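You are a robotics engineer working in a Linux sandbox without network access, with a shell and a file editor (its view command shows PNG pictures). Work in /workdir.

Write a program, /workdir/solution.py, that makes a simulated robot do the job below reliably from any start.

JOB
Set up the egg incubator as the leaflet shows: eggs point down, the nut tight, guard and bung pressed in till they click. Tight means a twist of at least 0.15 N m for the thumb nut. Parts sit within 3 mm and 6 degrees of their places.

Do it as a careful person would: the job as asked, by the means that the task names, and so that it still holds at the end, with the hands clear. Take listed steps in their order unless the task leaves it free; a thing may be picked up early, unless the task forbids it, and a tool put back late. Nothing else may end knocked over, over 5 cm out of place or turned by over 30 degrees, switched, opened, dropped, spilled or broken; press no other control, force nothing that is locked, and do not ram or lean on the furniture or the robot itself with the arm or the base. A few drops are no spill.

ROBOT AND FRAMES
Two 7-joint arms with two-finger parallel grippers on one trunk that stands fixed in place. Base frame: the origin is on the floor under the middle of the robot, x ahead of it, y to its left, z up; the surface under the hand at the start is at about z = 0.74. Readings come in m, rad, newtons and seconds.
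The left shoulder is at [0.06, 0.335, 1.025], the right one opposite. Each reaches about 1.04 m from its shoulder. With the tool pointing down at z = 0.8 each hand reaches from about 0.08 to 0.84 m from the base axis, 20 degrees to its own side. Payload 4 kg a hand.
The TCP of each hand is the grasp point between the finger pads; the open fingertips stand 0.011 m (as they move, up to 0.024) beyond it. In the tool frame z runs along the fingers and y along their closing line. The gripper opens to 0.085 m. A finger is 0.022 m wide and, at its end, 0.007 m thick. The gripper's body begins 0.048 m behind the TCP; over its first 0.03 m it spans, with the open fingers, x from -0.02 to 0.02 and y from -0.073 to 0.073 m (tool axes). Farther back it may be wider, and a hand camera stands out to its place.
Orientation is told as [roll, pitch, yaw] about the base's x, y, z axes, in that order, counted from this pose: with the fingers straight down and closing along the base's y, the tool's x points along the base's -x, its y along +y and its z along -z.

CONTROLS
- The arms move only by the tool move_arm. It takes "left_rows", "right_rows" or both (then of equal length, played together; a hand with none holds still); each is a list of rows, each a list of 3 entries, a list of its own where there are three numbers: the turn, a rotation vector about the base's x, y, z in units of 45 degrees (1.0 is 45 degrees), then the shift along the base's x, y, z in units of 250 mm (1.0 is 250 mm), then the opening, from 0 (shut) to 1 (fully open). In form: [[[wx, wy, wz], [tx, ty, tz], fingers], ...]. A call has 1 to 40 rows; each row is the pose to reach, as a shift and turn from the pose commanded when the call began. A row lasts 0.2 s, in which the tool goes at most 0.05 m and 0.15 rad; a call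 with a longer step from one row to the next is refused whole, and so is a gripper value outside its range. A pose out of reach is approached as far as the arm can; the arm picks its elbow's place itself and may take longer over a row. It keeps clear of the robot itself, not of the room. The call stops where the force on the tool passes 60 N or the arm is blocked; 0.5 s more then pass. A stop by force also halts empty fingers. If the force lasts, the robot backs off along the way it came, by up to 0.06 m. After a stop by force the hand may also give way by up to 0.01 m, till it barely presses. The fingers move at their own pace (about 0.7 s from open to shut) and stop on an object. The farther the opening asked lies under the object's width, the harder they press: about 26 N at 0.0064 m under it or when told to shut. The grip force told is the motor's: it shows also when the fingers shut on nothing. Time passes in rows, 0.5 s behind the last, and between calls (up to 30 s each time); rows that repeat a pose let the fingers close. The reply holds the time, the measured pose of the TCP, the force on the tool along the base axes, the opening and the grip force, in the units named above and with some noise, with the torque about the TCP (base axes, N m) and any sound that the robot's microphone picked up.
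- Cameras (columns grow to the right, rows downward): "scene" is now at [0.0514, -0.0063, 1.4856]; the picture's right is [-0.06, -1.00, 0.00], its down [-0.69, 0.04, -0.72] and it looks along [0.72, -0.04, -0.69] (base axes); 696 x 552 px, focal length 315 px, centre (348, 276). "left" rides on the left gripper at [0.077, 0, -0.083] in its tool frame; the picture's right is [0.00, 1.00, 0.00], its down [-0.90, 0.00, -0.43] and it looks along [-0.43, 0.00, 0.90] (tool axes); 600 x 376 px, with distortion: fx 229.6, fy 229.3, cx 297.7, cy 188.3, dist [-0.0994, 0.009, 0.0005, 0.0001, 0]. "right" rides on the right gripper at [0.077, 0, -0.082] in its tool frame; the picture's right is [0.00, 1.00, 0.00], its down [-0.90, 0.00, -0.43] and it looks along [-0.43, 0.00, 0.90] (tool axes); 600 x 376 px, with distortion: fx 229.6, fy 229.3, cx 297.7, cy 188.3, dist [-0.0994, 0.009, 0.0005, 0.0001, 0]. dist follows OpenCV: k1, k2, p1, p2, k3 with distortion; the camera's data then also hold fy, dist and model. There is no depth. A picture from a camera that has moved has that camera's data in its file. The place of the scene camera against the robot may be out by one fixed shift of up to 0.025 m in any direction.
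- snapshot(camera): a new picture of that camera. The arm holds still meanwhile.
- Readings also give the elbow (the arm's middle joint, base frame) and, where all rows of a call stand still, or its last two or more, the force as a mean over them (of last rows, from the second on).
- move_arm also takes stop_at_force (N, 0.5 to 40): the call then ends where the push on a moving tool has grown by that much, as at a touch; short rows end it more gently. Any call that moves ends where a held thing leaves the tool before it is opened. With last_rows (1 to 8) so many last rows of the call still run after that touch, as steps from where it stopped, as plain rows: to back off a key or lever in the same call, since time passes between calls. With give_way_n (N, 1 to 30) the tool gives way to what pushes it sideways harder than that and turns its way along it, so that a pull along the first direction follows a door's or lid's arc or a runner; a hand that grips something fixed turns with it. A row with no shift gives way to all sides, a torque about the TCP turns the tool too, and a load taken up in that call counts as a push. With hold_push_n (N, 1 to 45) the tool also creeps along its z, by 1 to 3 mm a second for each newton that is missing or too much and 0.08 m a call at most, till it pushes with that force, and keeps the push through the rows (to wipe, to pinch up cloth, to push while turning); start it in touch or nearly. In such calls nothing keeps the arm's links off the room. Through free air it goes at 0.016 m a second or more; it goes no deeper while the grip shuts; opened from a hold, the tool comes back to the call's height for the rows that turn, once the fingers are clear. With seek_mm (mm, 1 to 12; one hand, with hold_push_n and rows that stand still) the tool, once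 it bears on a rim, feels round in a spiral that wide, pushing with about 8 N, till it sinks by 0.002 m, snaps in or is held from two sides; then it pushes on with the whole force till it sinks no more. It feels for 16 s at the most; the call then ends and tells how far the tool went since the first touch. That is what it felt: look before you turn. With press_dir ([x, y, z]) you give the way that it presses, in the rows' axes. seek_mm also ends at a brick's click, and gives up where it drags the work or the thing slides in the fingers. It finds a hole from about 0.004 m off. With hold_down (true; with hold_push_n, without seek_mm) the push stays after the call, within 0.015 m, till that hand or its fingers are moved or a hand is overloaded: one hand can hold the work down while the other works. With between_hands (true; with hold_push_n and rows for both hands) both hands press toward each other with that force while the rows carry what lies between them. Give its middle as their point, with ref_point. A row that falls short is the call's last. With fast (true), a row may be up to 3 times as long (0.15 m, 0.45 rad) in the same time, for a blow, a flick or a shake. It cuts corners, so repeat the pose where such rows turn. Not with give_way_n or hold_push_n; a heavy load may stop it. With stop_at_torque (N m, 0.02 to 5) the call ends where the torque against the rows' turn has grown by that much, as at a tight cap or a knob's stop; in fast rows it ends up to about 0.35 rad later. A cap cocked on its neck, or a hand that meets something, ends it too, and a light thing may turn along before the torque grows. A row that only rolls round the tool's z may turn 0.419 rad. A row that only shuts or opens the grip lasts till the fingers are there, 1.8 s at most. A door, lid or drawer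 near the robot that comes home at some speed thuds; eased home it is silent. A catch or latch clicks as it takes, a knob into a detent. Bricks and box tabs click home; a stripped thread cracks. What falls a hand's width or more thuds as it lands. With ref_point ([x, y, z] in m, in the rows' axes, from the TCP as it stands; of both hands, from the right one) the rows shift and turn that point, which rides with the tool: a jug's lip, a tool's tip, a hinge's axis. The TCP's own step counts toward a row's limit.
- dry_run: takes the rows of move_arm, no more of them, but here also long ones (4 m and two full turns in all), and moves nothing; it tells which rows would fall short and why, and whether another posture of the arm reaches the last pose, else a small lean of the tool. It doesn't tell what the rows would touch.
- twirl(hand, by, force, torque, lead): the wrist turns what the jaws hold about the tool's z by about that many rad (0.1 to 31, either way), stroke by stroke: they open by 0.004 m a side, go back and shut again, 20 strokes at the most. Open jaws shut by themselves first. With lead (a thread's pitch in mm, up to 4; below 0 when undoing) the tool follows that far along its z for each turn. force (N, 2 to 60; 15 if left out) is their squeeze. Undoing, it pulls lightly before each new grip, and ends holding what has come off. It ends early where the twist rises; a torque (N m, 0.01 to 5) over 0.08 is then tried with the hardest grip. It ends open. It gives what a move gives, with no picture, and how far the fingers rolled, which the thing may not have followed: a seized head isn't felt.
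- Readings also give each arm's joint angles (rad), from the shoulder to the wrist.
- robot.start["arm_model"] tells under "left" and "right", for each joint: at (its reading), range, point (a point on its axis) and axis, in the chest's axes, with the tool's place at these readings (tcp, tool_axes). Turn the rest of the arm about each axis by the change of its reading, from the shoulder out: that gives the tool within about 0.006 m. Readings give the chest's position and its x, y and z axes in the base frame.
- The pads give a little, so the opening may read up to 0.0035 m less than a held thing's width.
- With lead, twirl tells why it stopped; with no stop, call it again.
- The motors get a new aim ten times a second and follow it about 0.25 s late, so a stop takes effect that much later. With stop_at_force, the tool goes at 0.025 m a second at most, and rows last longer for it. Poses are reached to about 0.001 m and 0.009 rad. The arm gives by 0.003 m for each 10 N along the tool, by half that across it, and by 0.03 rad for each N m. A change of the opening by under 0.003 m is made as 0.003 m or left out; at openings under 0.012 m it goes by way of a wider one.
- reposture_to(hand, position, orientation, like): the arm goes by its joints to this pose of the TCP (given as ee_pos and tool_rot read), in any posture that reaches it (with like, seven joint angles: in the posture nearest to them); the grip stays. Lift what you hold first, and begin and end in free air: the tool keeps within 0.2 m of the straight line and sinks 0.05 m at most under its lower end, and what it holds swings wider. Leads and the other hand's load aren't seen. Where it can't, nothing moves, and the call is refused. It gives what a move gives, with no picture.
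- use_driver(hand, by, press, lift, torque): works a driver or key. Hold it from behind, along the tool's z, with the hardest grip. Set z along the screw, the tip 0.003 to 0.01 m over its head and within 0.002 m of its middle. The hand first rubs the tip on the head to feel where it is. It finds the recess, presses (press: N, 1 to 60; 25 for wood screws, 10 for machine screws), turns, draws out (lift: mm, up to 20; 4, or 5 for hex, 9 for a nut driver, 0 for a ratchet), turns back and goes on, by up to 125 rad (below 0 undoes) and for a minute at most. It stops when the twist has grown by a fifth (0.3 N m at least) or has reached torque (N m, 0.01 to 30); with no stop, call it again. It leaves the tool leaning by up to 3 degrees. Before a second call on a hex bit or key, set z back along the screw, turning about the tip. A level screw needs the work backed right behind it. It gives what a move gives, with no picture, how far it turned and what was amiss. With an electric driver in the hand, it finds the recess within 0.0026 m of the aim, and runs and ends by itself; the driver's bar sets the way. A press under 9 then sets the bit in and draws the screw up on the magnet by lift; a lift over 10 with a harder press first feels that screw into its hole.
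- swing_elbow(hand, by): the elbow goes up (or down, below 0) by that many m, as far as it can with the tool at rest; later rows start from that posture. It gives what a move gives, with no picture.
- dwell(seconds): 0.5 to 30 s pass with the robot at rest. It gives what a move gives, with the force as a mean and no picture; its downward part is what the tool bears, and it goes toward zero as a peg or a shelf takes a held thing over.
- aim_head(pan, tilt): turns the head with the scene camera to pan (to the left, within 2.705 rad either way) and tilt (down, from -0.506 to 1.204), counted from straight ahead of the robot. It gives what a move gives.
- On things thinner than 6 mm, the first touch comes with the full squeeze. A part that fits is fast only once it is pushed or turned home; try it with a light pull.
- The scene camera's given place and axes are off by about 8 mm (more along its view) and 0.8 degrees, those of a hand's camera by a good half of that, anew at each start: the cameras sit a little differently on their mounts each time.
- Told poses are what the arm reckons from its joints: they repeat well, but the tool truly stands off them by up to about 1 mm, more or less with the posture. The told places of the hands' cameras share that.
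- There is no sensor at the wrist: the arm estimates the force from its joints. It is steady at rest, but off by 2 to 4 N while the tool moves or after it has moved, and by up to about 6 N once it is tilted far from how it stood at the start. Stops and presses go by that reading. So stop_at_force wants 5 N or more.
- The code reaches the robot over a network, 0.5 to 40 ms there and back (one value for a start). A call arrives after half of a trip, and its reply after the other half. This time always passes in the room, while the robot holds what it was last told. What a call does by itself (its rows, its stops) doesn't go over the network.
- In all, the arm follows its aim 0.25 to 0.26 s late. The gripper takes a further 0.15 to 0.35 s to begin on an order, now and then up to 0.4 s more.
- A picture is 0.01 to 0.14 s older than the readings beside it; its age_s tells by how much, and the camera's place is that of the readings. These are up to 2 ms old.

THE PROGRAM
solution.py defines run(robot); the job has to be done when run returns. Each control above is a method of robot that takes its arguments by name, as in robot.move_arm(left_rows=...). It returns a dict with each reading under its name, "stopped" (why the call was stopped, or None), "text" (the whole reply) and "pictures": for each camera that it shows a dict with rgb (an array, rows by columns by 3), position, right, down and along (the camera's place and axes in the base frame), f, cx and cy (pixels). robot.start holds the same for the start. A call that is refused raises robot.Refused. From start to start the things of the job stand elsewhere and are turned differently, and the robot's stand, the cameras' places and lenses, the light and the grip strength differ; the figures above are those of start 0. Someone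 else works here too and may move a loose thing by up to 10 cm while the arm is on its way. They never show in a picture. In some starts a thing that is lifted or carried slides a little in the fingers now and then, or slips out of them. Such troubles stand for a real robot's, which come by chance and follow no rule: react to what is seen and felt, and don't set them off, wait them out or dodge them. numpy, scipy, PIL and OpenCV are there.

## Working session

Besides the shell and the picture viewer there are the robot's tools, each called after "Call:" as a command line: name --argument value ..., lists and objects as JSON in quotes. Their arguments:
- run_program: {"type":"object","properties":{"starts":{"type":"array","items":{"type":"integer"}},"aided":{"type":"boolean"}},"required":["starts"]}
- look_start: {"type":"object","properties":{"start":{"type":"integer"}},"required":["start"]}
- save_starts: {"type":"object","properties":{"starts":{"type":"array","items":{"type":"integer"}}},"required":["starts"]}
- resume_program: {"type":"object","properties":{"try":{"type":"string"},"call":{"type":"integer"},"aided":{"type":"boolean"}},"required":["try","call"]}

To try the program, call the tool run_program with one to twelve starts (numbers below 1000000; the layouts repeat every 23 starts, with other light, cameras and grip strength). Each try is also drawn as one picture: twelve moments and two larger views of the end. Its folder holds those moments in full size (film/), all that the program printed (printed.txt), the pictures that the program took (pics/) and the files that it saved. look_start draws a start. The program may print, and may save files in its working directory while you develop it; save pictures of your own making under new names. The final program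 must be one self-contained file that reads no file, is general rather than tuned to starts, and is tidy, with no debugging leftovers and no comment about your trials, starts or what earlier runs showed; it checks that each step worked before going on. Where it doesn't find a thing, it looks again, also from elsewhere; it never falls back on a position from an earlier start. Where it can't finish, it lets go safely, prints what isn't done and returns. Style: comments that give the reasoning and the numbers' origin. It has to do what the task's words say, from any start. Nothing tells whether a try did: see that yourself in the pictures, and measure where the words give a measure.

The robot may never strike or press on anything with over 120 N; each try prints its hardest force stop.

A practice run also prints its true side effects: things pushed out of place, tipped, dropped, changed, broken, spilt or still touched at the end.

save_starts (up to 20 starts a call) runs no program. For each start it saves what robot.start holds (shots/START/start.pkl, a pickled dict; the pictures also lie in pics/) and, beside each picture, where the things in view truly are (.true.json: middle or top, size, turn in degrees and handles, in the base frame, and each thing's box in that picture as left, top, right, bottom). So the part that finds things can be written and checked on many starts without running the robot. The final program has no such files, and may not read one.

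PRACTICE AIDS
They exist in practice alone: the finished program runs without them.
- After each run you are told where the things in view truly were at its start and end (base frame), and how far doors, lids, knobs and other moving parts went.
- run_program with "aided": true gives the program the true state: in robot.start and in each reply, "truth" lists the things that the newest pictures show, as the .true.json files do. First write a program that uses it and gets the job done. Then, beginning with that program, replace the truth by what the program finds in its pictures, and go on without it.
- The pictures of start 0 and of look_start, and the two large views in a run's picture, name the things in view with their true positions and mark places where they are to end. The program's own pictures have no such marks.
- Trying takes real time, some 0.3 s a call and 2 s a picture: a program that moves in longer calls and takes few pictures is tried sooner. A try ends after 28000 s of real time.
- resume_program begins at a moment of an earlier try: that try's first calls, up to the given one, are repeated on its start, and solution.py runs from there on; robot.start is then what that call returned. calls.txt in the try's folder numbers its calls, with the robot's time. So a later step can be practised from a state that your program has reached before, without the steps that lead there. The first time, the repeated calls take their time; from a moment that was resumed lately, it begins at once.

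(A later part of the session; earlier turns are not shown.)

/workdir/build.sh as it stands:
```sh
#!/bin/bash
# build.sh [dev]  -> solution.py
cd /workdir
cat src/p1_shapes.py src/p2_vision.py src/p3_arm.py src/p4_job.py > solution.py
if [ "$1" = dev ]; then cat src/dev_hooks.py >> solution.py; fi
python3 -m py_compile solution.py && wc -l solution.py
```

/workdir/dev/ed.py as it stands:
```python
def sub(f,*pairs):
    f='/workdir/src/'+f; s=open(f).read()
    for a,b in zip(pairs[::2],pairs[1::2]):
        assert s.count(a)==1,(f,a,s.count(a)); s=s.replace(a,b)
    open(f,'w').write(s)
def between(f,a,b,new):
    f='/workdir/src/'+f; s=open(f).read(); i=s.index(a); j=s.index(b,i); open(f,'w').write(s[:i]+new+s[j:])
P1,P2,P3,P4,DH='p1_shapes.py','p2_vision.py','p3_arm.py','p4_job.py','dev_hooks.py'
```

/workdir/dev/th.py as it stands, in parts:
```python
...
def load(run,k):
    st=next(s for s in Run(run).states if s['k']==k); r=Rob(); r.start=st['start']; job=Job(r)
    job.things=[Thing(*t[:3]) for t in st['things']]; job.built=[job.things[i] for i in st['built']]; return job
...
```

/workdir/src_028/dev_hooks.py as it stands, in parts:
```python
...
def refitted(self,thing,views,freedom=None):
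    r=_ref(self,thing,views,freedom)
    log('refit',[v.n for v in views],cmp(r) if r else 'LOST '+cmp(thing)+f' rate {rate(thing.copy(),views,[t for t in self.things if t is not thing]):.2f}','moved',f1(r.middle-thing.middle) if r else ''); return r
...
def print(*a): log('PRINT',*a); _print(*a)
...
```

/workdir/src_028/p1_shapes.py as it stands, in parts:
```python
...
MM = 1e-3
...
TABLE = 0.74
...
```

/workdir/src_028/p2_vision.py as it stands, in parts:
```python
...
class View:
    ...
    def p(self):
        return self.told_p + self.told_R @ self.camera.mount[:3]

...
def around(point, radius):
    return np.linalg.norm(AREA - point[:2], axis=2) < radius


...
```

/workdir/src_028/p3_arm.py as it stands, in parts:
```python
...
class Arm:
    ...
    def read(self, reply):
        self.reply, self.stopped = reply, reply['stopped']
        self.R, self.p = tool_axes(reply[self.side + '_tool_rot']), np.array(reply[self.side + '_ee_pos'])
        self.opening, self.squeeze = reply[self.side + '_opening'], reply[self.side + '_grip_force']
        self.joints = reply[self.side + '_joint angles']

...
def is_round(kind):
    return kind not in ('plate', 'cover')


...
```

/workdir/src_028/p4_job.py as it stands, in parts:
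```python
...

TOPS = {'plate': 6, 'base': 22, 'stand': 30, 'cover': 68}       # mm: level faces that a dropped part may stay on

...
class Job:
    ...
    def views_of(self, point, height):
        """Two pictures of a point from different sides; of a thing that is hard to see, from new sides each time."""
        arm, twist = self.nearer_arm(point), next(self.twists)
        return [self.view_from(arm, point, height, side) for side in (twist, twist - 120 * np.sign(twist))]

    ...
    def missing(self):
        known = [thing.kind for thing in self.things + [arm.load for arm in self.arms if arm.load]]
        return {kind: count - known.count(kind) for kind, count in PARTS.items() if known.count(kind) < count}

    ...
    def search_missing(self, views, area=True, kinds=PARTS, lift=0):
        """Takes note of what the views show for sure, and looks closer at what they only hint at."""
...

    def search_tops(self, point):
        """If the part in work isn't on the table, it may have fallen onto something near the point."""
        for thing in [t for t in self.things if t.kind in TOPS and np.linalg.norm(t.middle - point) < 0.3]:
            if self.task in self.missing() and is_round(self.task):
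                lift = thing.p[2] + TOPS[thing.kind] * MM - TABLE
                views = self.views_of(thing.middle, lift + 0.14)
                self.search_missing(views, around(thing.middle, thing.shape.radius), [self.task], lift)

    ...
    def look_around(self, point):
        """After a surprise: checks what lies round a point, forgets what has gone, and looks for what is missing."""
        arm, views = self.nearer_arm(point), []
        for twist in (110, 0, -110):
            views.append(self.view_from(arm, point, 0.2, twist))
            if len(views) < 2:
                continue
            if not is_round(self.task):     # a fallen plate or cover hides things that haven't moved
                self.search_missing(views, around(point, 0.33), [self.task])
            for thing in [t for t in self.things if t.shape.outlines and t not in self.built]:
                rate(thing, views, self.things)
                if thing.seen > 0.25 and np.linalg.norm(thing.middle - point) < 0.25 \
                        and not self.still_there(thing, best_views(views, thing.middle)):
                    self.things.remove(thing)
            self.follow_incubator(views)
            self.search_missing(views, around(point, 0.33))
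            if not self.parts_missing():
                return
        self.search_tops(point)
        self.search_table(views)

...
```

```bash
cd /workdir && cat src/p1_shapes.py; cat src/dev_hooks.py
```

```text
"""Sets up the egg incubator in the order of its leaflet.

Pot, guard, egg plate, thumb nut, six eggs, cover, bung and thermometer are each found by colour, measured by
fitting their outline to the hand cameras' pictures, carried by whichever hand can do it, and checked in place.
"""
import contextlib
import functools
import itertools

import cv2
import numpy as np
from scipy.ndimage import gaussian_filter1d
from scipy.spatial.transform import Rotation

MM = 1e-3
DEG = np.pi / 180
TABLE = 0.74
UP = np.array([0.0, 0.0, 1.0])


class Trouble(Exception):
    """A step went wrong; the text says how."""


class Moved(Trouble):
    """A thing isn't where it was last seen."""


def turn(vector):
    return Rotation.from_rotvec(vector).as_matrix()


def wrap(angle):
    return (angle + np.pi) % (2 * np.pi) - np.pi


def unit(v):
    return v / np.linalg.norm(v, axis=-1, keepdims=True)


def ramp(x, low, high):
    return np.clip((x - low) / (high - low), 0, 1)


# ---------------------------------------------------------------------------------------------------------------
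# Shapes. Sizes are in mm, measured on the parts in close pictures from several sides. A part's origin is the
# middle of its foot, with z up as it stands in the finished incubator.
# ---------------------------------------------------------------------------------------------------------------

def box(x, y, z0, z1, half_x, half_y):
    """A solid: its middle, its half sizes, whether it is round about z, and the radius of its edges."""
    return [x, y, (z0 + z1) / 2, half_x, half_y, (z1 - z0) / 2, 0, 0]


def drum(x, y, z0, z1, radius, edge=0):
    return [x, y, (z0 + z1) / 2, radius, radius, (z1 - z0) / 2, 1, edge]


def circle(x, y, z, radius, n=40):
    a = np.arange(n) * 2 * np.pi / n
    return np.c_[x + radius * np.cos(a), y + radius * np.sin(a), np.full(n, z)]


def tube(x, y, z0, z1, radius):
    return np.vstack([circle(x, y, z0, radius), circle(x, y, z1, radius)])


def corners(half_x, half_y, *heights):
    return np.array([[i * half_x, j * half_y, z] for z in heights for i in (-1, 1) for j in (-1, 1)], float)


class Outline:
    """The convex outline of some points, and what its edge looks like.

    The picture's `channel` is higher inside than outside if sign is 1, lower if it is -1. `colour` is the part's
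    colour beside the edge. Edges lower than `above` lie in the part's own shadow and would bias a fit.
    """

    def __init__(self, points, channel, colour=None, sign=1, above=-1, gap=3.0):
        self.points = np.asarray(points) * MM
        self.channel, self.colour, self.sign, self.above, self.gap = channel, colour, sign, above * MM, gap


class Shape:
    """A kind of thing: solids to keep clear of, outlines to fit, and the coloured patch that gives it away."""

    def __init__(self, solids, outlines=(), middle=0, patch=None, clear=()):
        table = np.array(solids, float)
        self.centres, self.halves, self.edges = table[:, :3] * MM, table[:, 3:6] * MM, table[:, 7] * MM
        self.round = table[:, 6] > 0
        self.opaque = np.array([k not in clear for k in range(len(table))])
        self.outlines, self.patch = outlines, patch
        self.middle = UP * middle * MM
        self.radius = np.max(np.linalg.norm(np.abs(self.centres - self.middle) + self.halves, axis=1))
        self.low, self.high = (self.centres - self.halves).min(0), (self.centres + self.halves).max(0)

    def distance(self, points, opaque_only=False):
        """Signed distance of points, given in the shape's own frame, from its solids."""
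        best = np.full(points.shape[:-1], 1.0)
        for k in np.flatnonzero(self.opaque | (not opaque_only)):
            d = np.abs(points - self.centres[k])
            half = self.halves[k] - self.edges[k]
            if self.round[k]:
                parts = [np.hypot(d[..., 0], d[..., 1]) - half[0], d[..., 2] - half[2]]
            else:
                parts = [d[..., i] - half[i] for i in range(3)]
            outside = np.sqrt(sum(np.maximum(q, 0) ** 2 for q in parts))
            best = np.minimum(best, outside + np.minimum(np.maximum.reduce(parts), 0) - self.edges[k])
        return best


def skin(centre, half, step):
    """Points on the faces of a box, at most `step` apart."""
    axes = [np.linspace(-h, h, int(np.ceil(2 * h / step)) + 1) for h in half]
    grid = np.stack(np.meshgrid(*axes), -1).reshape(-1, 3)
    return centre + grid[np.any(np.abs(grid) == half, 1)]


EGG_WAIST = 32.5        # how far from its point an egg is widest


def egg_points():
    t = np.linspace(0.1, np.pi - 0.1, 26)
    radii = 21.1 * np.sin(t) * (1 - 0.14 * np.cos(t) + 0.04 * np.cos(t) ** 2)
    return np.vstack([circle(0, 0, z, r, 32) for z, r in zip(28.8 * (1 - np.cos(t)), radii)])


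POSTS = [(-57, 0), (117, 0), (61, 0), (61, 51), (61, -51), (-1, 51), (-1, -51)]
EGG_HOLES = [(x, y) for x in (0, -62, 62) for y in (-32, 32)]
STAND_HOLES = [(x, y) for x in (0, -62, 62) for y in (-30, 30)]

# patch = (colour, height, half length, half width); no half width means that it is round.
SHAPES = {
    'base': Shape(
        [box(0, 0, 0, 22, 140, 80), drum(-100, 0, 22, 30, 27), drum(61, 0, 42, 64, 3)]
        + [box(0, s * 75, 0, 42, 140, 5) for s in (-1, 1)] + [box(s * 135, 0, 0, 42, 5, 80) for s in (-1, 1)]
        + [box(0, s * 78, 0, 50.5, 140, 2) for s in (-1, 1)] + [box(s * 138, 0, 0, 50.5, 2, 80) for s in (-1, 1)]
        + [drum(x, y, 22, 42, 6) for x, y in POSTS] + [drum(-1, s * 51, 42, 53, 3) for s in (-1, 1)],
        [Outline(corners(140, 80, 2, 50.5), 'yellow', 'yellow', above=45, gap=5),
         Outline(tube(-100, 0, 23, 30, 27.3), 'white', above=28),
         Outline(circle(-100, 0, 30, 23.3), 'white', sign=-1)]
        + [Outline(tube(x, y, 23.5, 41.2, 6.3), 'white', above=27) for x, y in POSTS],
        25, ('yellow', 42, 140, 80)),
    'plate': Shape(
        [box(0, 0, 0, 6, 93, 62), drum(-31, 0, 6, 34, 8)],
        [Outline(corners(93, 62, 0, 5.8), 'green', 'green', above=5, gap=5),
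         Outline(tube(-31, 0, 6, 34, 8), 'any', above=12)]
        + [Outline(circle(x, y, 5.8, 17.8), 'green', 'green', -1, gap=4) for x, y in EGG_HOLES]
        + [Outline(circle(x, y, 5.8, 3.3), 'green', sign=-1, gap=1.5) for x, y in ((31, 0), (-31, 51), (-31, -51))],
        10, ('green', 6, 93, 62)),
    'pot': Shape(
        [drum(0, 0, 0, 36, 23)],
        [Outline(tube(0, 0, 0.5, 36.5, 22.8), 'blue', 'blue', above=4),
         Outline(circle(0, 0, 36.3, 19.5), 'light', 'blue', -1)],
        18, ('blue', 25, 24)),
    'guard': Shape(
        [drum(0, 0, 0, 6, 19), drum(0, 0, 6, 9, 23), drum(0, 0, 9, 25, 8)],
        [Outline(circle(0, 0, 9, 23.1), 'white', 'white', gap=2),
         Outline(circle(0, 0, 25, 6.6), 'any', gap=2)],
        12, ('white', 10, 22)),
    'nut': Shape(
        [drum(0, 0, 0, 8, 7.4), drum(0, 0, 8, 22, 13)],
        [Outline(circle(0, 0, 22.2, 13.1), 'any', 'grey', gap=2), Outline(circle(0, 0, 22.2, 3.4), 'any', gap=2),
         Outline(tube(0, 0, 8.8, 22, 13.3), 'any', gap=3), Outline(tube(0, 0, 0.2, 8, 7.4), 'any', 'grey', gap=3)],
        11, ('grey', 19, 14)),
    'bung': Shape(
        [drum(0, 0, 0, 6, 10), drum(0, 0, 6, 20, 13.3)],
        [Outline(np.vstack([tube(0, 0, 6.2, 19, 13.2), circle(0, 0, 20, 12.2)]), 'any', 'blue', gap=2),
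         Outline(tube(0, 0, 0.3, 6, 9.8), 'any', 'blue', gap=2)],
        10, ('blue', 16, 14)),
    'egg': Shape(
        [drum(0, 0, 9.5, 57.5, 21.3, 21), drum(0, 0, 0, 34, 16.3, 16)],
        [Outline(egg_points(), 'hue', 'shell', gap=2.5)],
        30, ('shell', 32, 21)),
    'cover': Shape(
        [box(0, 0, 0, 68, 135, 75), box(0, 0, 68, 88, 30, 6)],
        [Outline(corners(29.5, 6, 68, 87.8), 'yellow', 'yellow'),
         Outline(corners(135, 75, 0, 68), 'blue', above=60, gap=6),
         Outline(circle(-100, 0, 68, 17), 'blue'), Outline(circle(-100, 0, 68, 13.4), 'blue', sign=-1),
         Outline(circle(95, 0, 68, 7.3), 'dark', gap=2), Outline(circle(95, 0, 68, 5.4), 'dark', sign=-1, gap=2)],
        44, ('yellow', 84, 30, 8), clear=[0]),
    'thermometer': Shape(
        [drum(0, 0, 33, 46.5, 15), drum(0, 0, 0, 33, 1.8)],
        [Outline(tube(0, 0, 33, 46.3, 14.8), 'any', gap=2), Outline(tube(0, 0, 0.5, 33, 1.6), 'any', gap=2)],
        39.7, ('metal', 18, 12)),
    'stand': Shape(
        [box(0, 0, 0, 30, 93, 60)],
        [Outline(corners(93, 60, 30), 'light', 'wood', gap=5)]
        + [Outline(circle(x, y, 30, 18), 'light', 'wood', -1, gap=4) for x, y in STAND_HOLES],
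        15, ('wood', 30, 93, 60)),
    'block': Shape(
        [box(0, 0, 0, 30, 25, 25)],
        [Outline(corners(25, 25, 30), 'light', 'wood'), Outline(circle(0, 0, 30, 2.5), 'dark', gap=1.5)],
        15, ('wood', 30, 25, 25)),
    # The leaflet is an A3 board that leans back on its strut; its origin is the middle of its lower edge.
    # It is found less exactly than the parts, so it is given 6 to 12 mm more all round.
    'leaflet': Shape([box(57, 0, 0, 300, 63, 222)], middle=150),
}


class Thing:
    """A shape at a place: axes R and origin p in the robot's base frame."""

    def __init__(self, kind, R, p, shape=None):
        self.kind, self.R, self.p = kind, np.array(R, float), np.array(p, float)
        self.shape = shape or SHAPES[kind]
        self.score = self.seen = self.evidence = 0.0      # how pictures bear it out: see rate

    def copy(self):
        return Thing(self.kind, self.R, self.p, self.shape)

    def at(self, *mm):
        return self.p + self.R @ np.array(mm) * MM

    @property
    def middle(self):
        return self.p + self.R @ self.shape.middle

    @property
    def yaw(self):
        return np.arctan2(self.R[1, 0], self.R[0, 0])

    @property
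    def tilt(self):
        return np.arccos(np.clip(self.R[2, 2], -1, 1))

    @property
    def points(self):
        return np.vstack([outline.points for outline in self.shape.outlines]) @ self.R.T + self.p

    def shift(self, by, rotation=np.zeros(3)):
        """Moves the thing and turns it about its middle."""
        middle = self.middle + by
        self.R = turn(rotation) @ self.R
        self.p = middle - self.R @ self.shape.middle

    def distance(self, points, opaque_only=False):
        return self.shape.distance((points - self.p) @ self.R, opaque_only)

    def gap(self, points, far=40 * MM):
        """As distance, but quick for many points, since it doesn't tell how much more than `far` it is."""
        gaps = np.full(points.shape[:-1], far)
        near = np.sum((points - self.middle) ** 2, -1) < (self.shape.radius + far) ** 2
        local = (points[near] - self.p) @ self.R
        boxed = np.all((local > self.shape.low - far) & (local < self.shape.high + far), 1)
        near[near] = boxed
        gaps[near] = np.minimum(self.shape.distance(local[boxed]), far)
        return gaps

    def moved(self, R, p):
        """This thing in an outer frame, in which its present frame has axes R and origin p."""
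        return Thing(self.kind, R @ self.R, p + R @ self.p, self.shape)

    def seen_from(self, R, p):
        """This thing in the frame with axes R and origin p."""
        return self.moved(R.T, -R.T @ p)


# How each kind can rest on the table: the tilt of its axis (degrees) and the height of its middle (mm).
# The thermometer lies on the rim of its head, with or without the tip of its stem, or stands on its dial.
RESTS = {'egg': [(0, 30), (56, 23.2), (79, 20.5), (102, 21.2), (138, 24.5), (180, 26)],
         'thermometer': [(68, 16), (90, 14.5), (180, 7)], 'pot': [(0, 18), (90, 23), (180, 18)],
         'nut': [(0, 11), (90, 12), (180, 11)], 'bung': [(0, 10), (90, 13.3), (180, 10)]}


def resting(kind, xy, yaw=0.0, rest=None):
    """A thing on the table with its middle over xy; if it lies, its top points along yaw."""
    tilt, height = rest or (0, SHAPES[kind].middle[2] / MM)
    R = turn(UP * yaw) @ turn([0, tilt * DEG, 0])
    return Thing(kind, R, np.array([xy[0], xy[1], TABLE + height * MM]) - R @ SHAPES[kind].middle)


def holder_seats(kind, things):
    """The free places in the egg stand, where an egg's point is 12 mm over the table, or in the thermometer's block."""
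    seats = {('egg', 'stand'): [(x, y, 12) for x, y in STAND_HOLES], ('thermometer', 'block'): [(0, 0, 4)]}
    places = [Thing(kind, np.eye(3), holder.at(*seat)) for holder in things
              for seat in seats.get((kind, holder.kind), [])]
    return [place for place in places if all(t.kind != kind or t.distance(place.middle) > 10 * MM for t in things)]


def finger_reach(opening):
    """How far the fingertips stand beyond the TCP: they swing on 57 mm links, from 11 mm open to 24 mm shut."""
    swing = (opening / 2 - 5 * MM) / (57.15 * MM)
    return min(24 * MM, 11 * MM + 57.15 * MM * (np.sqrt(1 - swing ** 2) - 0.755))


def hand_solids(opening):
    """The hand in its tool frame (mm), measured with the other hand's camera; the fingers come first."""
    face, tip = opening / 2 / MM, finger_reach(opening) / MM

    def span(side, y0, y1, z0, z1, half_x):
        return box(0, side * (y0 + y1) / 2, z0, z1, half_x, (y1 - y0) / 2)

    fingers = [solid for s in (-1, 1) for solid in (
        span(s, face, face + 7.5, tip - 38, tip, 11), span(s, face + 7, face + 13.5, tip - 40, tip - 6, 7),
        span(s, face, face + 17, tip - 50, tip - 35, 14), span(s, face + 5, face + 32, tip - 58, tip - 42, 14),
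        span(s, 10, min(70, face + 44), -92, tip - 54, 19))]
    return fingers + [box(0, 0, -100, -48, 21, 38), drum(0, 0, -230, -100, 39), box(-45, 0, -121, -83, 10, 19),
                      box(83, 0, -115, -82, 17, 16), box(60, 0, -172, -135, 25, 46)]


def hand_points(opening):
    """Points on the hand's surface (tool frame) for tests of clearance: close together on the fingers' ends,
    and 4 mm outside the rest, which is less well known and swings farther."""
    points = []
    for k, solid in enumerate(np.array(hand_solids(opening), float)):
        centre, half = solid[:3], solid[3:6]
        grid = skin(centre, half, 8) if k < 10 and k % 5 < 2 else skin(centre, half + 4 * (k % 5 == 4 or k > 9), 26)
        points.append(grid[grid[:, 2] > centre[2] + half[2] - 45])
    return np.vstack(points) * MM


# ======================= development hooks (never in the final file) =======================
import pickle, time, traceback, base64, zlib
RESUME = None
ONLY = None
FAULT = None
_NAME={'incubator base':'base','water pot':'pot','egg plate':'plate','hatching egg':'egg','incubator cover':'cover','thermometer':'thermometer','pot guard':'guard','thumb nut':'nut','filler bung':'bung','egg stand':'stand','thermometer block':'block','leaflet':'leaflet'}
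_H={'base':32,'pot':18,'plate':17,'egg':27.7,'cover':44,'thermometer':23.5,'guard':12.5,'nut':11,'bung':10,'stand':15,'block':15,'leaflet':0}
class D: drop=None; last=[]; rng=np.random.default_rng(); n=0; t=0; truth=[]; all={}; views=[]; job=None; f=None; t0=time.time()
def log(*a):
    if D.f is None: D.f=open('log.txt','a')
    D.f.write(f'{D.n:4d} {D.t:6.1f} '+' '.join(str(x) for x in a)+'\n'); D.f.flush()
def f1(v,k=1e3,d=1): return '('+','.join(f'{x*k:.{d}f}' for x in v)+')'
def cmp(t,T=None):
    if t is None: return 'None'
    c=[x for x in (D.truth if T is None else T) if _NAME.get(x['name'])==t.kind]; b=t.at(0,0,_H[t.kind])
    s=f'{t.kind}:{t.score:.2f}{f1(t.p)} t{t.tilt/DEG:.1f}'
    if not c: return s
    x=min(c,key=lambda x:np.linalg.norm(x['centre']-b))
    s+=f" err{f1(b-x['centre'],d=1)} T{x['tilt']}"
    if t.kind in('base','plate','cover','stand'): s+=f" dy{wrap(t.yaw-x['yaw']*DEG)/DEG:.1f}"
    return s
def dump(t): return None if t is None else (t.kind,t.R.copy(),t.p.copy(),t.score)
class Spy:
    def __init__(s,r): s.r=r; s.start=r.start; s.Refused=r.Refused
    def __getattr__(s,name):
        def call(**kw):
            lose=False
            if name=='move_arm' and D.drop is not None and D.job.busy.load is not None and D.job.busy.side+'_rows' in kw:
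                key=D.job.busy.side+'_rows'; rows=kw[key]
                if 'stop_at_force' in kw: D.drop=None
                elif D.drop<len(rows):
                    rows=(rows+[rows[-1]]*4)[:D.drop+4]
                    kw[key]=[[a,b,c if i<D.drop else min(1,c+0.2)] for i,(a,b,c) in enumerate(rows)]; lose=True; D.drop=None; log('FAULT drop',D.job.busy.load.kind)
                else: D.drop-=len(rows)
            try: rep=getattr(s.r,name)(**kw)
            except s.r.Refused as e: log('REFUSED',name,e); D.n+=1; raise
            D.n+=1; D.t=rep.get('t',D.t)
            if lose: rep=dict(rep,stopped='left the tool (dev)')
            if rep.get('truth') is not None and name=='snapshot':
                D.truth=rep['truth']
                for x in D.truth: D.all[tuple(x['centre'])]=x
            if name!='snapshot':
                h=kw.get('hand') or ('left' if 'left_rows' in kw else 'right')
                snd=[l for l in rep['text'].split('\n') if not l.startswith(('left_','right_','chest','head','t:','left joints','right joints','stopped'))]
                o={k:v for k,v in kw.items() if 'rows' not in k and k!='hand'}
                log('   .',name[:5],h[0],len(kw.get(h+'_rows',[])),o or '',f1(rep[h+'_ee_pos']),f1(rep[h+'_tool_rot'],1/DEG),'F',f1(rep[h+'_force'],1),'op',round(rep[h+'_opening']*1e3,1),rep[h+'_grip_force'],
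                    'q',f1(rep[h+'_joint angles'],1) if (len(kw.get(h+'_rows',[]))>7 or name in('swing_elbow','reposture_to')) and 'stop_at_force' not in kw else '', ('M'+f1(rep[h+'_moment'],1,2)) if name=='twirl' else '',(rep['stopped'] or '')[:110],snd or '')
            return rep
        return call
def wrapm(cls,name,after):
    old=getattr(cls,name)
    def new(self,*a,**k):
        r=old(self,*a,**k); after(self,r,*a,**k); return r
    setattr(cls,name,new)
def _look(arm,v):
    v.n=D.n
    D.views.append(dict(n=D.n,side=arm.side,R=arm.R,p=arm.p,opening=arm.opening,held=dump(v.held),cam=arm.camera.__dict__,things=[dump(t) for t in D.job.things],truth=D.truth))
    log('look',arm.side)
wrapm(Arm,'look',_look)
_ref=Job.refitted
def refitted(self,thing,views,freedom=None):
    r=_ref(self,thing,views,freedom)
    log('refit',[v.n for v in views],cmp(r) if r else 'LOST '+cmp(thing)+f' rate {rate(thing.copy(),views,[t for t in self.things if t is not thing]):.2f}','moved',f1(r.middle-thing.middle) if r else ''); return r
Job.refitted=refitted
_lal=Job.look_at_load; _os=outline_shift
def outline_shift(v,a,b):
    D.slip=(_os(v,a,b),b); return D.slip[0]
def look_at_load(self,arm):
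    a=arm.held; a0=arm.load; v=_lal(self,arm); b=D.slip[1]
    log('load',cmp(a),f'px {D.slip[0]:.2f} slip',f1(b.middle-a.middle),f1(rotation_between(a.R,b.R)@arm.R,1/DEG),'illus',f1(arm.illusion[0]),f1(arm.illusion[1],1/DEG),'' if a0 is arm.load else 'APPLIED '+cmp(v.held)); return v
Job.look_at_load=look_at_load
_low=Job.lower
def lower(self,arm,R,p,seat):
    e=arm.p-p; er=rotation_between(R,arm.R); r=_low(self,arm,R,p,seat)
    log('lower',seat.kind,r,'before',f1(e),f1(er,1/DEG),'after',f1(arm.p-p),'F',f1(arm.reply[arm.side+'_force'],1),'stop' if arm.stopped else ''); return r
Job.lower=lower
wrapm(Job,'inspect',lambda s,r,p,st,v:log('inspect',cmp(p),'off seat',f1(p.middle-st.renewed().middle),'dyaw',round(wrap(p.yaw-st.renewed().yaw)/DEG,1)))
wrapm(Job,'look_closer',lambda s,r,h,v,l:log('CLOSER',cmp(h,list(D.all.values())),'->',cmp(s.things[-1]) if s.things[-1].kind==h.kind else None))
wrapm(Job,'calibrate',lambda s,r,arm:log('calib',arm.side,cmp(r[0]),f1(arm.camera.mount)))
def _all(s,*a): 
    for t in s.things: log('   thing',cmp(t,list(D.all.values())))
wrapm(Job,'survey',_all); wrapm(Job,'look_around',_all)
_rise=Arm.rise
def rise(self,by=HOVER):
    if FAULT and self.load is not None and D.last.count(D.step)<FAULT.get('repeat',1):
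        D.last.append(D.step)
        if D.rng.random()<FAULT['drop']: D.drop=int(D.rng.choice(FAULT.get('rows',[1,2,2,3,3,4,5,7,9,11,14,18,22])))
        elif self.load.kind=='egg' and D.rng.random()<FAULT['tilt']: D.tilt=True
    return _rise(self,by)
Arm.rise=rise
D.tilt=False
_tf=Job.tool_for
def tool_for(self,arm,goal,spin,above=0):
    if D.tilt is True: a=D.rng.uniform(0,7); D.tilt=np.array([np.cos(a),np.sin(a),0])*D.rng.uniform(3,10)*DEG; log('FAULT tilt',f1(D.tilt,1/DEG))
    if D.tilt is not False: goal=goal.copy(); goal.shift(np.cross(D.tilt,UP*9*MM),D.tilt)
    return _tf(self,arm,goal,spin,above)
Job.tool_for=tool_for
_lg=Job.let_go
def let_go(self,arm): D.tilt=False; D.drop=None; return _lg(self,arm)
Job.let_go=let_go
wrapm(Job,'draw_out',lambda s,r,p:log('DRAWN',cmp(p)))
_pm=plan_move
def plan_move(*a):
    t=time.process_time(); p=_pm(*a)
    if FAULT and a[1][0].kind in FAULT.get('draw',()) and ('draw',D.step) not in D.last:
        D.last.append(('draw',D.step)); a[1].sort(key=lambda t:-t.tilt); p=None
    if not p: log('PLAN none'); return p
    log('PLAN',p.thing.kind,f1(p.thing.p),p.arm.side,f'cost {p.cost:.1f} w {p.width*1e3:.0f} room {p.room*1e3:.0f}',type(p.goal).__name__,f1(p.goal.p),f't{p.goal.tilt/DEG:.0f}',f'{time.process_time()-t:.1f}s'); return p
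_print=print
def print(*a): log('PRINT',*a); _print(*a)
def _state(job,k):
    return dict(k=k,n=D.n,area=np.packbits(job.area),start={**D.start,**{k:v for a in job.arms for k,v in a.reply.items() if k.startswith(a.side)}},things=[dump(t) for t in job.things],built=[job.things.index(t) for t in job.built],arms=[dict(cam=dict(a.camera.__dict__),asked=a.asked,parked=a.parked) for a in job.arms])
def run(robot):
    spy=Spy(robot)
    if RESUME:
        spy.start={**pickle.loads(zlib.decompress(base64.b64decode(RESUME)))['start'],**robot.start}
    D.start={k:v for k,v in spy.start.items() if k not in('pictures','truth','text')}
    job=D.job=Job(spy); k0=0; states=[]
    if RESUME:
        st=pickle.loads(zlib.decompress(base64.b64decode(RESUME))); k0=st['k']; D.n=st['n']
        job.area=np.unpackbits(st['area'])[:REACH.size].reshape(REACH.shape)>0 if 'area' in st else REACH; job.things=[Thing(*t[:3]) for t in st['things']]; job.built=[job.things[i] for i in st['built']]
        for a,x in zip(job.arms,st['arms']): a.camera.__dict__.update(x['cam']); a.asked=x['asked']; a.parked=x['parked']
    steps=job.steps()
    try:
        for k,(name,step) in enumerate(steps):
            if k<k0 or (FAULT and k not in FAULT.get('steps',[k])): continue
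            if ONLY and k>=ONLY: break
            D.step=k; states.append(_state(job,k)); log('STEP',k,name,f'cpu {time.process_time():.0f} real {time.time()-D.t0:.0f}')
            try: step()
            except Trouble as e:
                print('Stopped:',e,'at',name)
                if not (FAULT and ('steps' in FAULT or name.startswith('egg'))): break
            finally: pickle.dump(dict(views=D.views,states=states),open('dev.pkl','wb'))
        else: print('done',f'sim {D.t:.0f} cpu {time.process_time():.0f} real {time.time()-D.t0:.0f}')
        states.append(_state(job,k+1)); job.finish()
    except Exception: print(traceback.format_exc())
    pickle.dump(dict(views=D.views,states=states),open('dev.pkl','wb'))
```

```bash
cd /workdir && cat runs/028_start122/printed.txt | head -30; awk '$1>=359' runs/028_start122/log.txt | grep -v '   \. ' | grep -v ' look ' | grep -v 'thing ' | cut -c1-170 | head -70
```

```text
Setback: the pot is not where it was.
Setback: the egg slipped out of the fingers.
Setback: the thermometer slipped out of the fingers.
done sim 1116 cpu 122 real 1235
 359  759.0 STEP 13 the thermometer cpu 55 real 897
 359  759.0 PLAN thermometer (513.0,-551.0,754.5) left cost 10.2 w 30 room 12 Seat (584.4,-195.5,816.6) t0 0.3s
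 362  770.7 refit [362] thermometer:0.76(513.4,-550.1,754.5) t90.0 moved (0.0,0.8,0.0)
 366  775.3 refit [366] thermometer:0.67(513.1,-550.5,753.7) t90.0 moved (-0.9,-0.5,-0.8)
 366  775.3 refit [362, 366] thermometer:0.67(513.4,-550.3,754.0) t90.0 moved (-0.8,-0.3,-0.5)
 371  789.4 load thermometer:0.00(583.9,-195.5,886.9) t0.2 px 1.66 slip (0.0,0.6,-1.2) (0.0,1.4,-0.0) illus (-0.3,0.1,0.5) (0.0,-0.1,0.0) APPLIED thermometer:0.00(584.1,-
 371  789.4 refit [371] cover:0.88(584.3,-100.0,781.8) t0.0 moved (-0.2,0.4,0.2)
 373  791.2 load thermometer:0.00(585.1,-195.1,863.7) t0.2 px 0.17 slip (0.1,0.6,0.1) (-0.0,0.7,0.0) illus (-0.3,0.1,0.5) (0.0,-0.1,0.0) 
 373  791.2 refit [371, 373] cover:0.91(584.3,-99.8,781.9) t0.0 moved (0.0,0.2,0.1)
 377  797.2 lower thermometer False before (-0.0,0.5,36.2) (0.0,0.2,0.0) after (-0.0,0.5,23.2) F (-1.6,-2.9,-0.3) stop
 378  798.9 PRINT Setback: the thermometer slipped out of the fingers.
 386  817.0 refit [384, 386] cover:0.61(584.7,-101.0,781.9) t0.0 moved (0.4,-1.1,0.0)
 390  827.8 CLOSER thermometer:0.50(710.3,116.8,741.1) t68.0 -> None
 395  843.6 CLOSER thermometer:0.48(413.0,-55.6,741.1) t68.0 -> None
 399  853.1 CLOSER thermometer:0.37(481.7,-5.0,754.5) t90.0 -> None
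 402  862.2 refit [384, 386, 402] cover:0.60(584.7,-101.0,781.9) t0.0 moved (-0.0,-0.0,0.0)
 407  878.1 CLOSER thermometer:0.50(710.4,116.8,741.1) t68.0 -> None
 411  887.0 CLOSER thermometer:0.37(481.7,-5.0,754.5) t90.0 -> None
 420  913.8 CLOSER thermometer:0.47(608.9,-51.5,808.9) t180.0 -> None
 424  926.4 CLOSER thermometer:0.47(601.2,-205.8,808.9) t180.0 -> None
 433  953.4 CLOSER thermometer:0.42(643.5,-287.4,771.1) t68.0 -> None
 437  967.1 CLOSER thermometer:0.40(627.2,-523.7,816.7) t180.0 -> None
 441  974.9 CLOSER thermometer:0.38(644.9,-334.5,771.1) t68.0 -> None
 454 1014.9 CLOSER thermometer:0.47(657.9,-172.6,851.0) t68.0 -> None
 458 1027.8 CLOSER thermometer:0.43(591.0,-99.7,864.4) t90.0 -> thermometer:0.73(563.8,-230.7,864.4) t90.0
 458 1027.8 PLAN thermometer (563.8,-230.7,864.4) right cost 12.4 w 30 room 12 Thing (331.9,-148.1,754.5) t90 1.6s
 460 1034.9 refit [460] thermometer:0.72(564.4,-231.5,864.4) t90.0 moved (0.3,-0.6,0.0)
 464 1039.5 refit [464] thermometer:0.73(563.8,-232.5,863.5) t90.0 moved (-1.0,-0.8,-0.9)
 464 1039.5 refit [460, 464] thermometer:0.73(564.3,-232.0,864.0) t90.0 moved (-0.5,-0.2,-0.4)
 468 1045.0 load thermometer:0.00(331.5,-148.3,824.1) t89.8 px 2.40 slip (0.1,0.0,-2.4) (-0.0,0.7,0.0) illus (-0.2,-0.0,0.2) (0.0,-0.4,-0.0) APPLIED thermometer:0.00(331.
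 472 1054.5 PLAN thermometer (331.9,-148.1,754.5) left cost 7.3 w 30 room 12 Seat (584.9,-196.0,816.9) t0 0.3s
 476 1066.2 refit [476] thermometer:0.63(332.0,-145.7,754.5) t90.0 moved (0.5,2.0,0.0)
 480 1070.8 refit [480] thermometer:0.76(332.3,-145.9,755.4) t90.4 moved (0.2,-0.1,0.7)
 480 1070.8 refit [476, 480] thermometer:0.72(332.3,-145.9,754.9) t90.0 moved (0.1,-0.1,0.4)
 485 1085.4 load thermometer:0.00(584.2,-195.4,886.5) t0.2 px 0.73 slip (0.1,-0.5,-0.1) (-0.1,-2.7,0.1) illus (0.3,-0.0,-0.4) (0.0,0.4,0.0) 
 485 1085.4 refit [485] cover:0.90(584.5,-99.7,781.7) t0.0 moved (-0.2,1.3,-0.1)
 487 1087.2 load thermometer:0.00(585.1,-194.3,863.2) t0.2 px 0.79 slip (0.2,-0.5,-0.1) (-0.2,-2.7,0.2) illus (0.3,-0.0,-0.4) (0.0,0.4,0.0) 
 487 1087.2 refit [485, 487] cover:0.88(584.4,-99.8,781.5) t0.0 moved (-0.1,-0.2,-0.2)
 491 1096.9 lower thermometer True before (-0.4,0.0,36.1) (0.1,-0.1,0.0) after (0.2,0.1,7.2) F (0.5,-2.1,-0.5) 
 499 1116.0 refit [497, 499] cover:0.69(584.6,-101.1,781.9) t0.0 moved (0.2,-1.2,0.4)
 499 1116.0 inspect thermometer:0.74(584.7,-196.4,816.3) t0.2 off seat (0.1,-0.2,-0.7) dyaw 0.3
 499 1116.0 PRINT done sim 1116 cpu 122 real 1235
```

```bash
cd /workdir && ls dev && cat dev/ed.py && cat dev/resume.py && cat dev/sum.sh && cat dev/fault.sh
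```

```text
at.py
check.py
col.py
dims.py
dv.py
ed.py
eggflip.py
eggm.py
eggt.py
eggv.py
eng0.py
falsep.py
fault.sh
hold.py
joints.py
lean.py
lg.sh
lib0.py
m1.py
m2.py
m3.py
m4.py
meas.py
mem.py
mont.py
nutc.py
par.pkl
par2.pkl
ph.py
press.py
prof.py
refits.py
resume.py
slipbench.py
stats.py
sum.sh
surv.py
t19.py
t3.py
t38.py
t4.py
tabm.py
th.py
tp.py
tp2.py
tv.py
v2.py
zoom.py
def sub(f,*pairs):
    f='/workdir/src/'+f; s=open(f).read()
    for a,b in zip(pairs[::2],pairs[1::2]):
        assert s.count(a)==1,(f,a,s.count(a)); s=s.replace(a,b)
    open(f,'w').write(s)
def between(f,a,b,new):
    f='/workdir/src/'+f; s=open(f).read(); i=s.index(a); j=s.index(b,i); open(f,'w').write(s[:i]+new+s[j:])
P1,P2,P3,P4,DH='p1_shapes.py','p2_vision.py','p3_arm.py','p4_job.py','dev_hooks.py'
import sys,pickle,zlib,base64,subprocess
subprocess.run(['/workdir/build.sh','dev'])
st=next(s for s in pickle.load(open(f'/workdir/runs/{sys.argv[1]}/dev.pkl','rb'))['states'] if s['k']==int(sys.argv[2]))
s=open('/workdir/solution.py').read().replace('RESUME = None','RESUME = '+repr(base64.b64encode(zlib.compress(pickle.dumps(st))).decode()))
if len(sys.argv)>3: s=s.replace('ONLY = None','ONLY = '+sys.argv[3])
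open('/workdir/solution.py','w').write(s); print('call',st['n'])
#!/bin/bash
# sum.sh runglob
for d in /workdir/runs/$1; do echo "== $(basename $d): torque $(grep -c 'torque asked' $d/log.txt) sounds: $(grep -o "heard: [a-z ,]*" $d/log.txt | sort | uniq -c | tr -s ' \n' ' ') presses $(grep -c "force': 30" $d/log.txt)"; done
#!/bin/bash
# fault.sh "dict(drop=..,tilt=..,steps=[..],rows=[..],repeat=n)"
cd /workdir; ./build.sh dev; sed -i "s/^FAULT = None/FAULT = $1/" solution.py; grep -n '^FAULT' solution.py
```

```bash
cd /workdir && cat dev/slipbench.py; cat dev/dv.py | head -40
```

```text
import sys,re; A=sys.argv[1:]; sys.argv=['x']
exec(open('/workdir/dev/dv.py').read().split("if __name__")[0])
def cases(globs):
    for d in sorted(sum([glob.glob(f'/workdir/runs/{g}/dev.pkl') for g in globs],[])):
        name=d.split('/')[3]
        try: r=Run(name)
        except Exception: continue
        for l in open(d[:-7]+'log.txt'):
            m=re.match(r'\s*(\d+) +[\d.]+ load (\w+)',l)
            if not m or int(m[1]) not in r.meta: continue
            v=r(int(m[1])); t=v.held
            if t is None: continue
            opts=GRIPS[t.kind]+([END_GRIPS[t.kind]] if t.kind in END_GRIPS else [])
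            op=r.meta[v.n]['opening']
            g=min(opts,key=lambda o:abs(o[1]*MM-op)+np.linalg.norm(((t.at(*o[0])-v.tp)@v.tR)[:2]))
            yield name,v,t,np.array(g[0])*MM
            r.c.clear()
def fits(v,thing,grasp,starts):
    R=v.tR; across,down=R[:,1],unit(np.cross(R[:,1],np.cross(R[:,1],UP)))
    shifts=np.c_[down*4*MM,np.cross(across,down)*.5*MM,across*.2*MM]
    turns=np.c_[np.cross(across,down)*(1.5 if thing.kind=='egg' else .3),across*1.5,thing.R[:,2]*(2.3 if thing.kind=='plate' else .3)]*DEG
    lever=thing.middle-(thing.p+thing.R@grasp)
    fr=np.block([[shifts,np.cross(turns.T,lever).T],[np.zeros((3,3)),turns]])
    held,v.held=v.held,None; out=[]
    for slid,sw in starts:
        t=thing.copy(); w=across*sw*DEG; t.shift(slid*MM*down+turn(w)@lever-lever,w)
        fit(t,[v],v.things,(6,4,2.5,1.5),fr); out.append(t)
    v.held=held
    return out
if __name__=='__main__':
    res=[]
    for name,v,t,g in cases(A):
        st=[(0,0),(5,0),(10,0)]+[(0,s*a) for a in(8,16,24,32,40) for s in(1,-1)]
        o=fits(v,t,g,st[:1])
        if o[0].score<=0.75: o+=fits(v,t,g,st[1:])
        res.append((name,v.n,t.kind,[(x.score,x.evidence,x.seen,*(rotation_between(t.R,x.R)@v.tR/DEG),*((x.middle-t.middle)@v.tR/MM)) for x in o]))
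    pickle.dump(res,open(f'/tmp/slip_{A[0][:3]}.pkl','wb'))
import sys,glob,pickle,time,json,os
sys.path.insert(0,'/workdir'); sys.path.insert(0,'/workdir/dev')
exec(''.join(open(f'/workdir/src/{n}.py').read() for n in('p1_shapes','p2_vision','p3_arm','p4_job')))
from mont import mont
_h=open('/workdir/src/dev_hooks.py').read(); exec(_h[_h.index('_NAME='):_h.index('class Spy')])
def und(t):
    if t is None: return None
    x=Thing(*t[:3]); x.score=t[3]; return x
class Run:
    def __init__(s,name):
        s.d=glob.glob(f'/workdir/runs/{name}')[0]; d=pickle.load(open(s.d+'/dev.pkl','rb')); s.meta={m['n']:m for m in d['views']}; s.states=d['states']; s.cams={}; s.c={}
        s.files=sorted(glob.glob(s.d+'/pics/*.png'),key=lambda f:int(os.path.basename(f).split('_')[0]))
        s.files=[f for f in s.files if not os.path.basename(f).startswith('000')]
        s.file=dict(zip(sorted(s.meta),s.files[-len(s.meta):]))
    def __call__(s,n):
        if n in s.c: return s.c[n]
        m=s.meta[n]; f=s.file[n]; pic=json.load(open(f[:-3]+'json')); pic['rgb']=cv2.imread(f)[:,:,::-1].copy()
        if m['side'] not in s.cams: s.cams[m['side']]=Camera(); s.cams[m['side']].__dict__.update(m['cam'])
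        v=View(pic,s.cams[m['side']],m['R'],m['p'],m['opening'],und(m['held'])); v.things=[und(t) for t in m['things']]; v.truth=m['truth']; v.n=n; v.tR,v.tp=m['R'],m['p']; s.c[n]=v
        return v
def overlay(v,things=None,sc=2,crop=None):
    things=(v.things+([v.held] if v.held else [])) if things is None else things
    im=cv2.resize(v.rgb[:,:,::-1],None,fx=sc,fy=sc,interpolation=cv2.INTER_CUBIC)
    for t in things:
        if not t.shape.outlines: continue
        e=Edges(v,t,things)
        if not len(e.uv): continue
        o,w=e.measure(2); g=w*np.exp(-.5*(o/.9)**2)*e.colour_match()
        for p,k in zip((e.uv+.5)*sc-.5,g): cv2.circle(im,(int(p[0]*16),int(p[1]*16)),12 if sc<3 else 18,(0,255,0) if k>.5 else (255,0,255),-1,cv2.LINE_AA,4)
    if crop: im=im[int(crop[1]*sc):int(crop[3]*sc),int(crop[0]*sc):int(crop[2]*sc)]
    im=np.ascontiguousarray(im); cv2.putText(im,str(v.n),(3,14),0,0.5,(255,255,0),1)
    return im
if __name__=='__main__':
    # dv.py run cols scale crop n...
    r=Run(sys.argv[1]); crop=None if sys.argv[4]=='-' else [int(x) for x in sys.argv[4].split(',')]
    mont([overlay(r(int(n.rstrip('r'))),[] if n.endswith('r') else None,float(sys.argv[3]),crop) for n in sys.argv[5:]],int(sys.argv[2]))
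```

```bash
cd /workdir && ls /tmp/slip_* && cat > /tmp/g.py <<'E'
import pickle,glob,numpy as np
EN={'cover':.3,'nut':.45,'thermometer':.46}
for f in sorted(glob.glob('/tmp/slip_*.pkl')):
    for name,n,kind,o in pickle.load(open(f,'rb')):
        o=np.array(o)
        if len(o)<4: continue
        k=np.argmax(o[:3,0]-.05*np.arange(3)); b=o[k]
        if b[0]<EN.get(kind,.42)+.06:
            j=3+np.argmax(o[3:,0])
            print(f[-7:-4],name,n,kind,'plain %.2f seen %.2f'%(b[0],b[2]),'swung %.2f seen %.2f rot %.0f'%(o[j,0],o[j,2],o[j,4]), np.round(o[3:,0],2))
E
python3 /tmp/g.py
```

```text
/tmp/slip_017.pkl
/tmp/slip_024.pkl
017 017_start22 234 egg plain 0.43 seen 0.69 swung 0.50 seen 0.70 rot -7 [0.34 0.5  0.28 0.44 0.26 0.34 0.26 0.29 0.28 0.26]
017 017_start22 564 thermometer plain 0.38 seen 0.10 swung 0.40 seen 0.07 rot -32 [0.21 0.39 0.32 0.39 0.3  0.38 0.26 0.4  0.25 0.37]
017 019_start9 204 thermometer plain 0.40 seen 0.11 swung 0.41 seen 0.06 rot -33 [0.31 0.34 0.24 0.37 0.21 0.35 0.05 0.41 0.02 0.32]
024 024_start109 395 thermometer plain 0.50 seen 0.55 swung 0.55 seen 0.60 rot -9 [0.44 0.55 0.45 0.54 0.47 0.53 0.45 0.55 0.41 0.51]
024 024_start109 397 thermometer plain 0.43 seen 0.55 swung 0.56 seen 0.64 rot -32 [0.38 0.5  0.45 0.54 0.33 0.45 0.41 0.56 0.41 0.47]
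024 024_start109 403 thermometer plain 0.44 seen 0.55 swung 0.60 seen 0.63 rot -17 [0.4  0.48 0.45 0.6  0.34 0.54 0.36 0.58 0.39 0.43]
024 024_start110 321 thermometer plain 0.49 seen 0.05 swung 0.40 seen 0.09 rot -24 [0.38 0.31 0.21 0.38 0.27 0.4  0.19 0.37 0.23 0.33]
024 027_start115 328 thermometer plain 0.49 seen 0.70 swung 0.48 seen 0.78 rot 40 [0.43 0.39 0.47 0.28 0.34 0.31 0.45 0.32 0.48 0.32]
024 028_start122 371 thermometer plain 0.36 seen 0.71 swung 0.50 seen 0.64 rot -16 [0.35 0.36 0.3  0.5  0.29 0.41 0.27 0.5  0.27 0.44]
024 028_start122 373 thermometer plain 0.37 seen 0.71 swung 0.50 seen 0.64 rot -16 [0.32 0.35 0.26 0.5  0.28 0.41 0.29 0.47 0.3  0.44]
```

```bash
cd /workdir && cat > /tmp/e.py <<'E'
exec(open('/workdir/dev/ed.py').read())
between(P4,"    def search_tops(self, point):","    def refitted(",'''    def search_tops(self, point, views):
        """If the part in work isn't on the table, it may have fallen onto something near the point.

        The highest faces come first, since they hide the others; and the views at hand before new ones.
        """
        lifts = {thing: thing.p[2] + TOPS[thing.kind] * MM - TABLE for thing in self.things
                 if thing.kind in TOPS and np.linalg.norm(thing.middle - point) < 0.3}
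        for anew, thing in itertools.product((False, True), sorted(lifts, key=lifts.get, reverse=True)):
            if self.task in self.missing() and is_round(self.task):
                seen = self.views_of(thing.middle, lifts[thing] + 0.14) if anew else views
                self.search_missing(seen, around(thing.middle, thing.shape.radius), [self.task], lifts[thing])

''')
sub(P4,"self.search_tops(point)","self.search_tops(point, views)",
"TOPS = {'plate': 6, 'base': 22, 'stand': 30, 'cover': 68}       # mm: level faces that a dropped part may stay on",
"TOPS = {'plate': 6, 'base': 22, 'stand': 30, 'block': 30, 'cover': 68}      # mm: faces that a dropped part may stay on")
E
python3 /tmp/e.py && awk 'length>120' src/p*.py; python3 dev/resume.py 028_start122 13
```

```text
2045 solution.py
call 359
```

Call:
resume_program --try "028_start122" --call 359

```text
start 122: the program ran to its end; ended at 865 s after 48 calls; force stops 0; side effects: none; picture: runs/029_start122/film.png
truly, at the start (base frame, m): incubator base middle [0.585, -0.1, 0.772], turned -90.0 degrees; water pot middle [0.42, 0.15, 0.758], turned 19.0 degrees; egg plate middle [0.403, -0.117, 0.757], turned 93.0 degrees; hatching egg middle [0.822, -0.396, 0.768], turned 30.0 degrees; hatching egg middle [0.761, -0.202, 0.768], turned 42.0 degrees; hatching egg middle [0.553, -0.419, 0.768], turned -143.0 degrees; hatching egg middle [0.767, -0.034, 0.768], turned 31.0 degrees; hatching egg middle [0.757, -0.482, 0.768], turned 31.0 degrees; hatching egg middle [0.563, -0.286, 0.768], turned -48.0 degrees; incubator cover middle [0.634, 0.345, 0.784], turned -11.0 degrees; thermometer middle [0.509, -0.529, 0.755], turned -170.0 degrees; pot guard middle [0.662, 0.148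, 0.752], turned -122.0 degrees; thumb nut middle [0.578, 0.079, 0.751], turned -109.0 degrees; filler bung middle [0.735, -0.104, 0.75], turned 9.0 degrees; egg stand middle [0.697, -0.362, 0.755], turned -95.0 degrees
truly, at the end (base frame, m): incubator base middle [0.585, -0.101, 0.772], turned -90.0 degrees; water pot middle [0.585, -0.001, 0.78], turned 119.0 degrees; egg plate middle [0.585, -0.131, 0.799], turned -90.0 degrees; hatching egg middle [0.553, -0.193, 0.798], turned -180.0 degrees; hatching egg middle [0.553, -0.069, 0.798], turned 117.0 degrees; hatching egg middle [0.553, -0.131, 0.798], turned -53.0 degrees; hatching egg middle [0.617, -0.069, 0.798], turned 91.0 degrees; hatching egg middle [0.617, -0.193, 0.798], turned 15.0 degrees; hatching egg middle [0.617, -0.131, 0.798], turned 57.0 degrees; incubator cover middle [0.584, -0.101, 0.826], turned -90.0 degrees; thermometer middle [0.585, -0.196, 0.839], turned -103.0 degrees; pot guard middle [0.585, -0.001, 0.804], turned 73.0 degrees; thumb nut middle [0.584, -0.162, 0.799], turned 50.0 degrees; filler bung middle [0.584, -0.001, 0.854], turned 130.0 degrees; thermometer block middle [0.64, -0.525, 0.755], turned -90.0 degrees; queen cage middle [0.52, 0.925, 0.772], turned -90.0 degrees
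Setback: the thermometer slipped out of the fingers.
done sim 862 cpu 9 real 924
```

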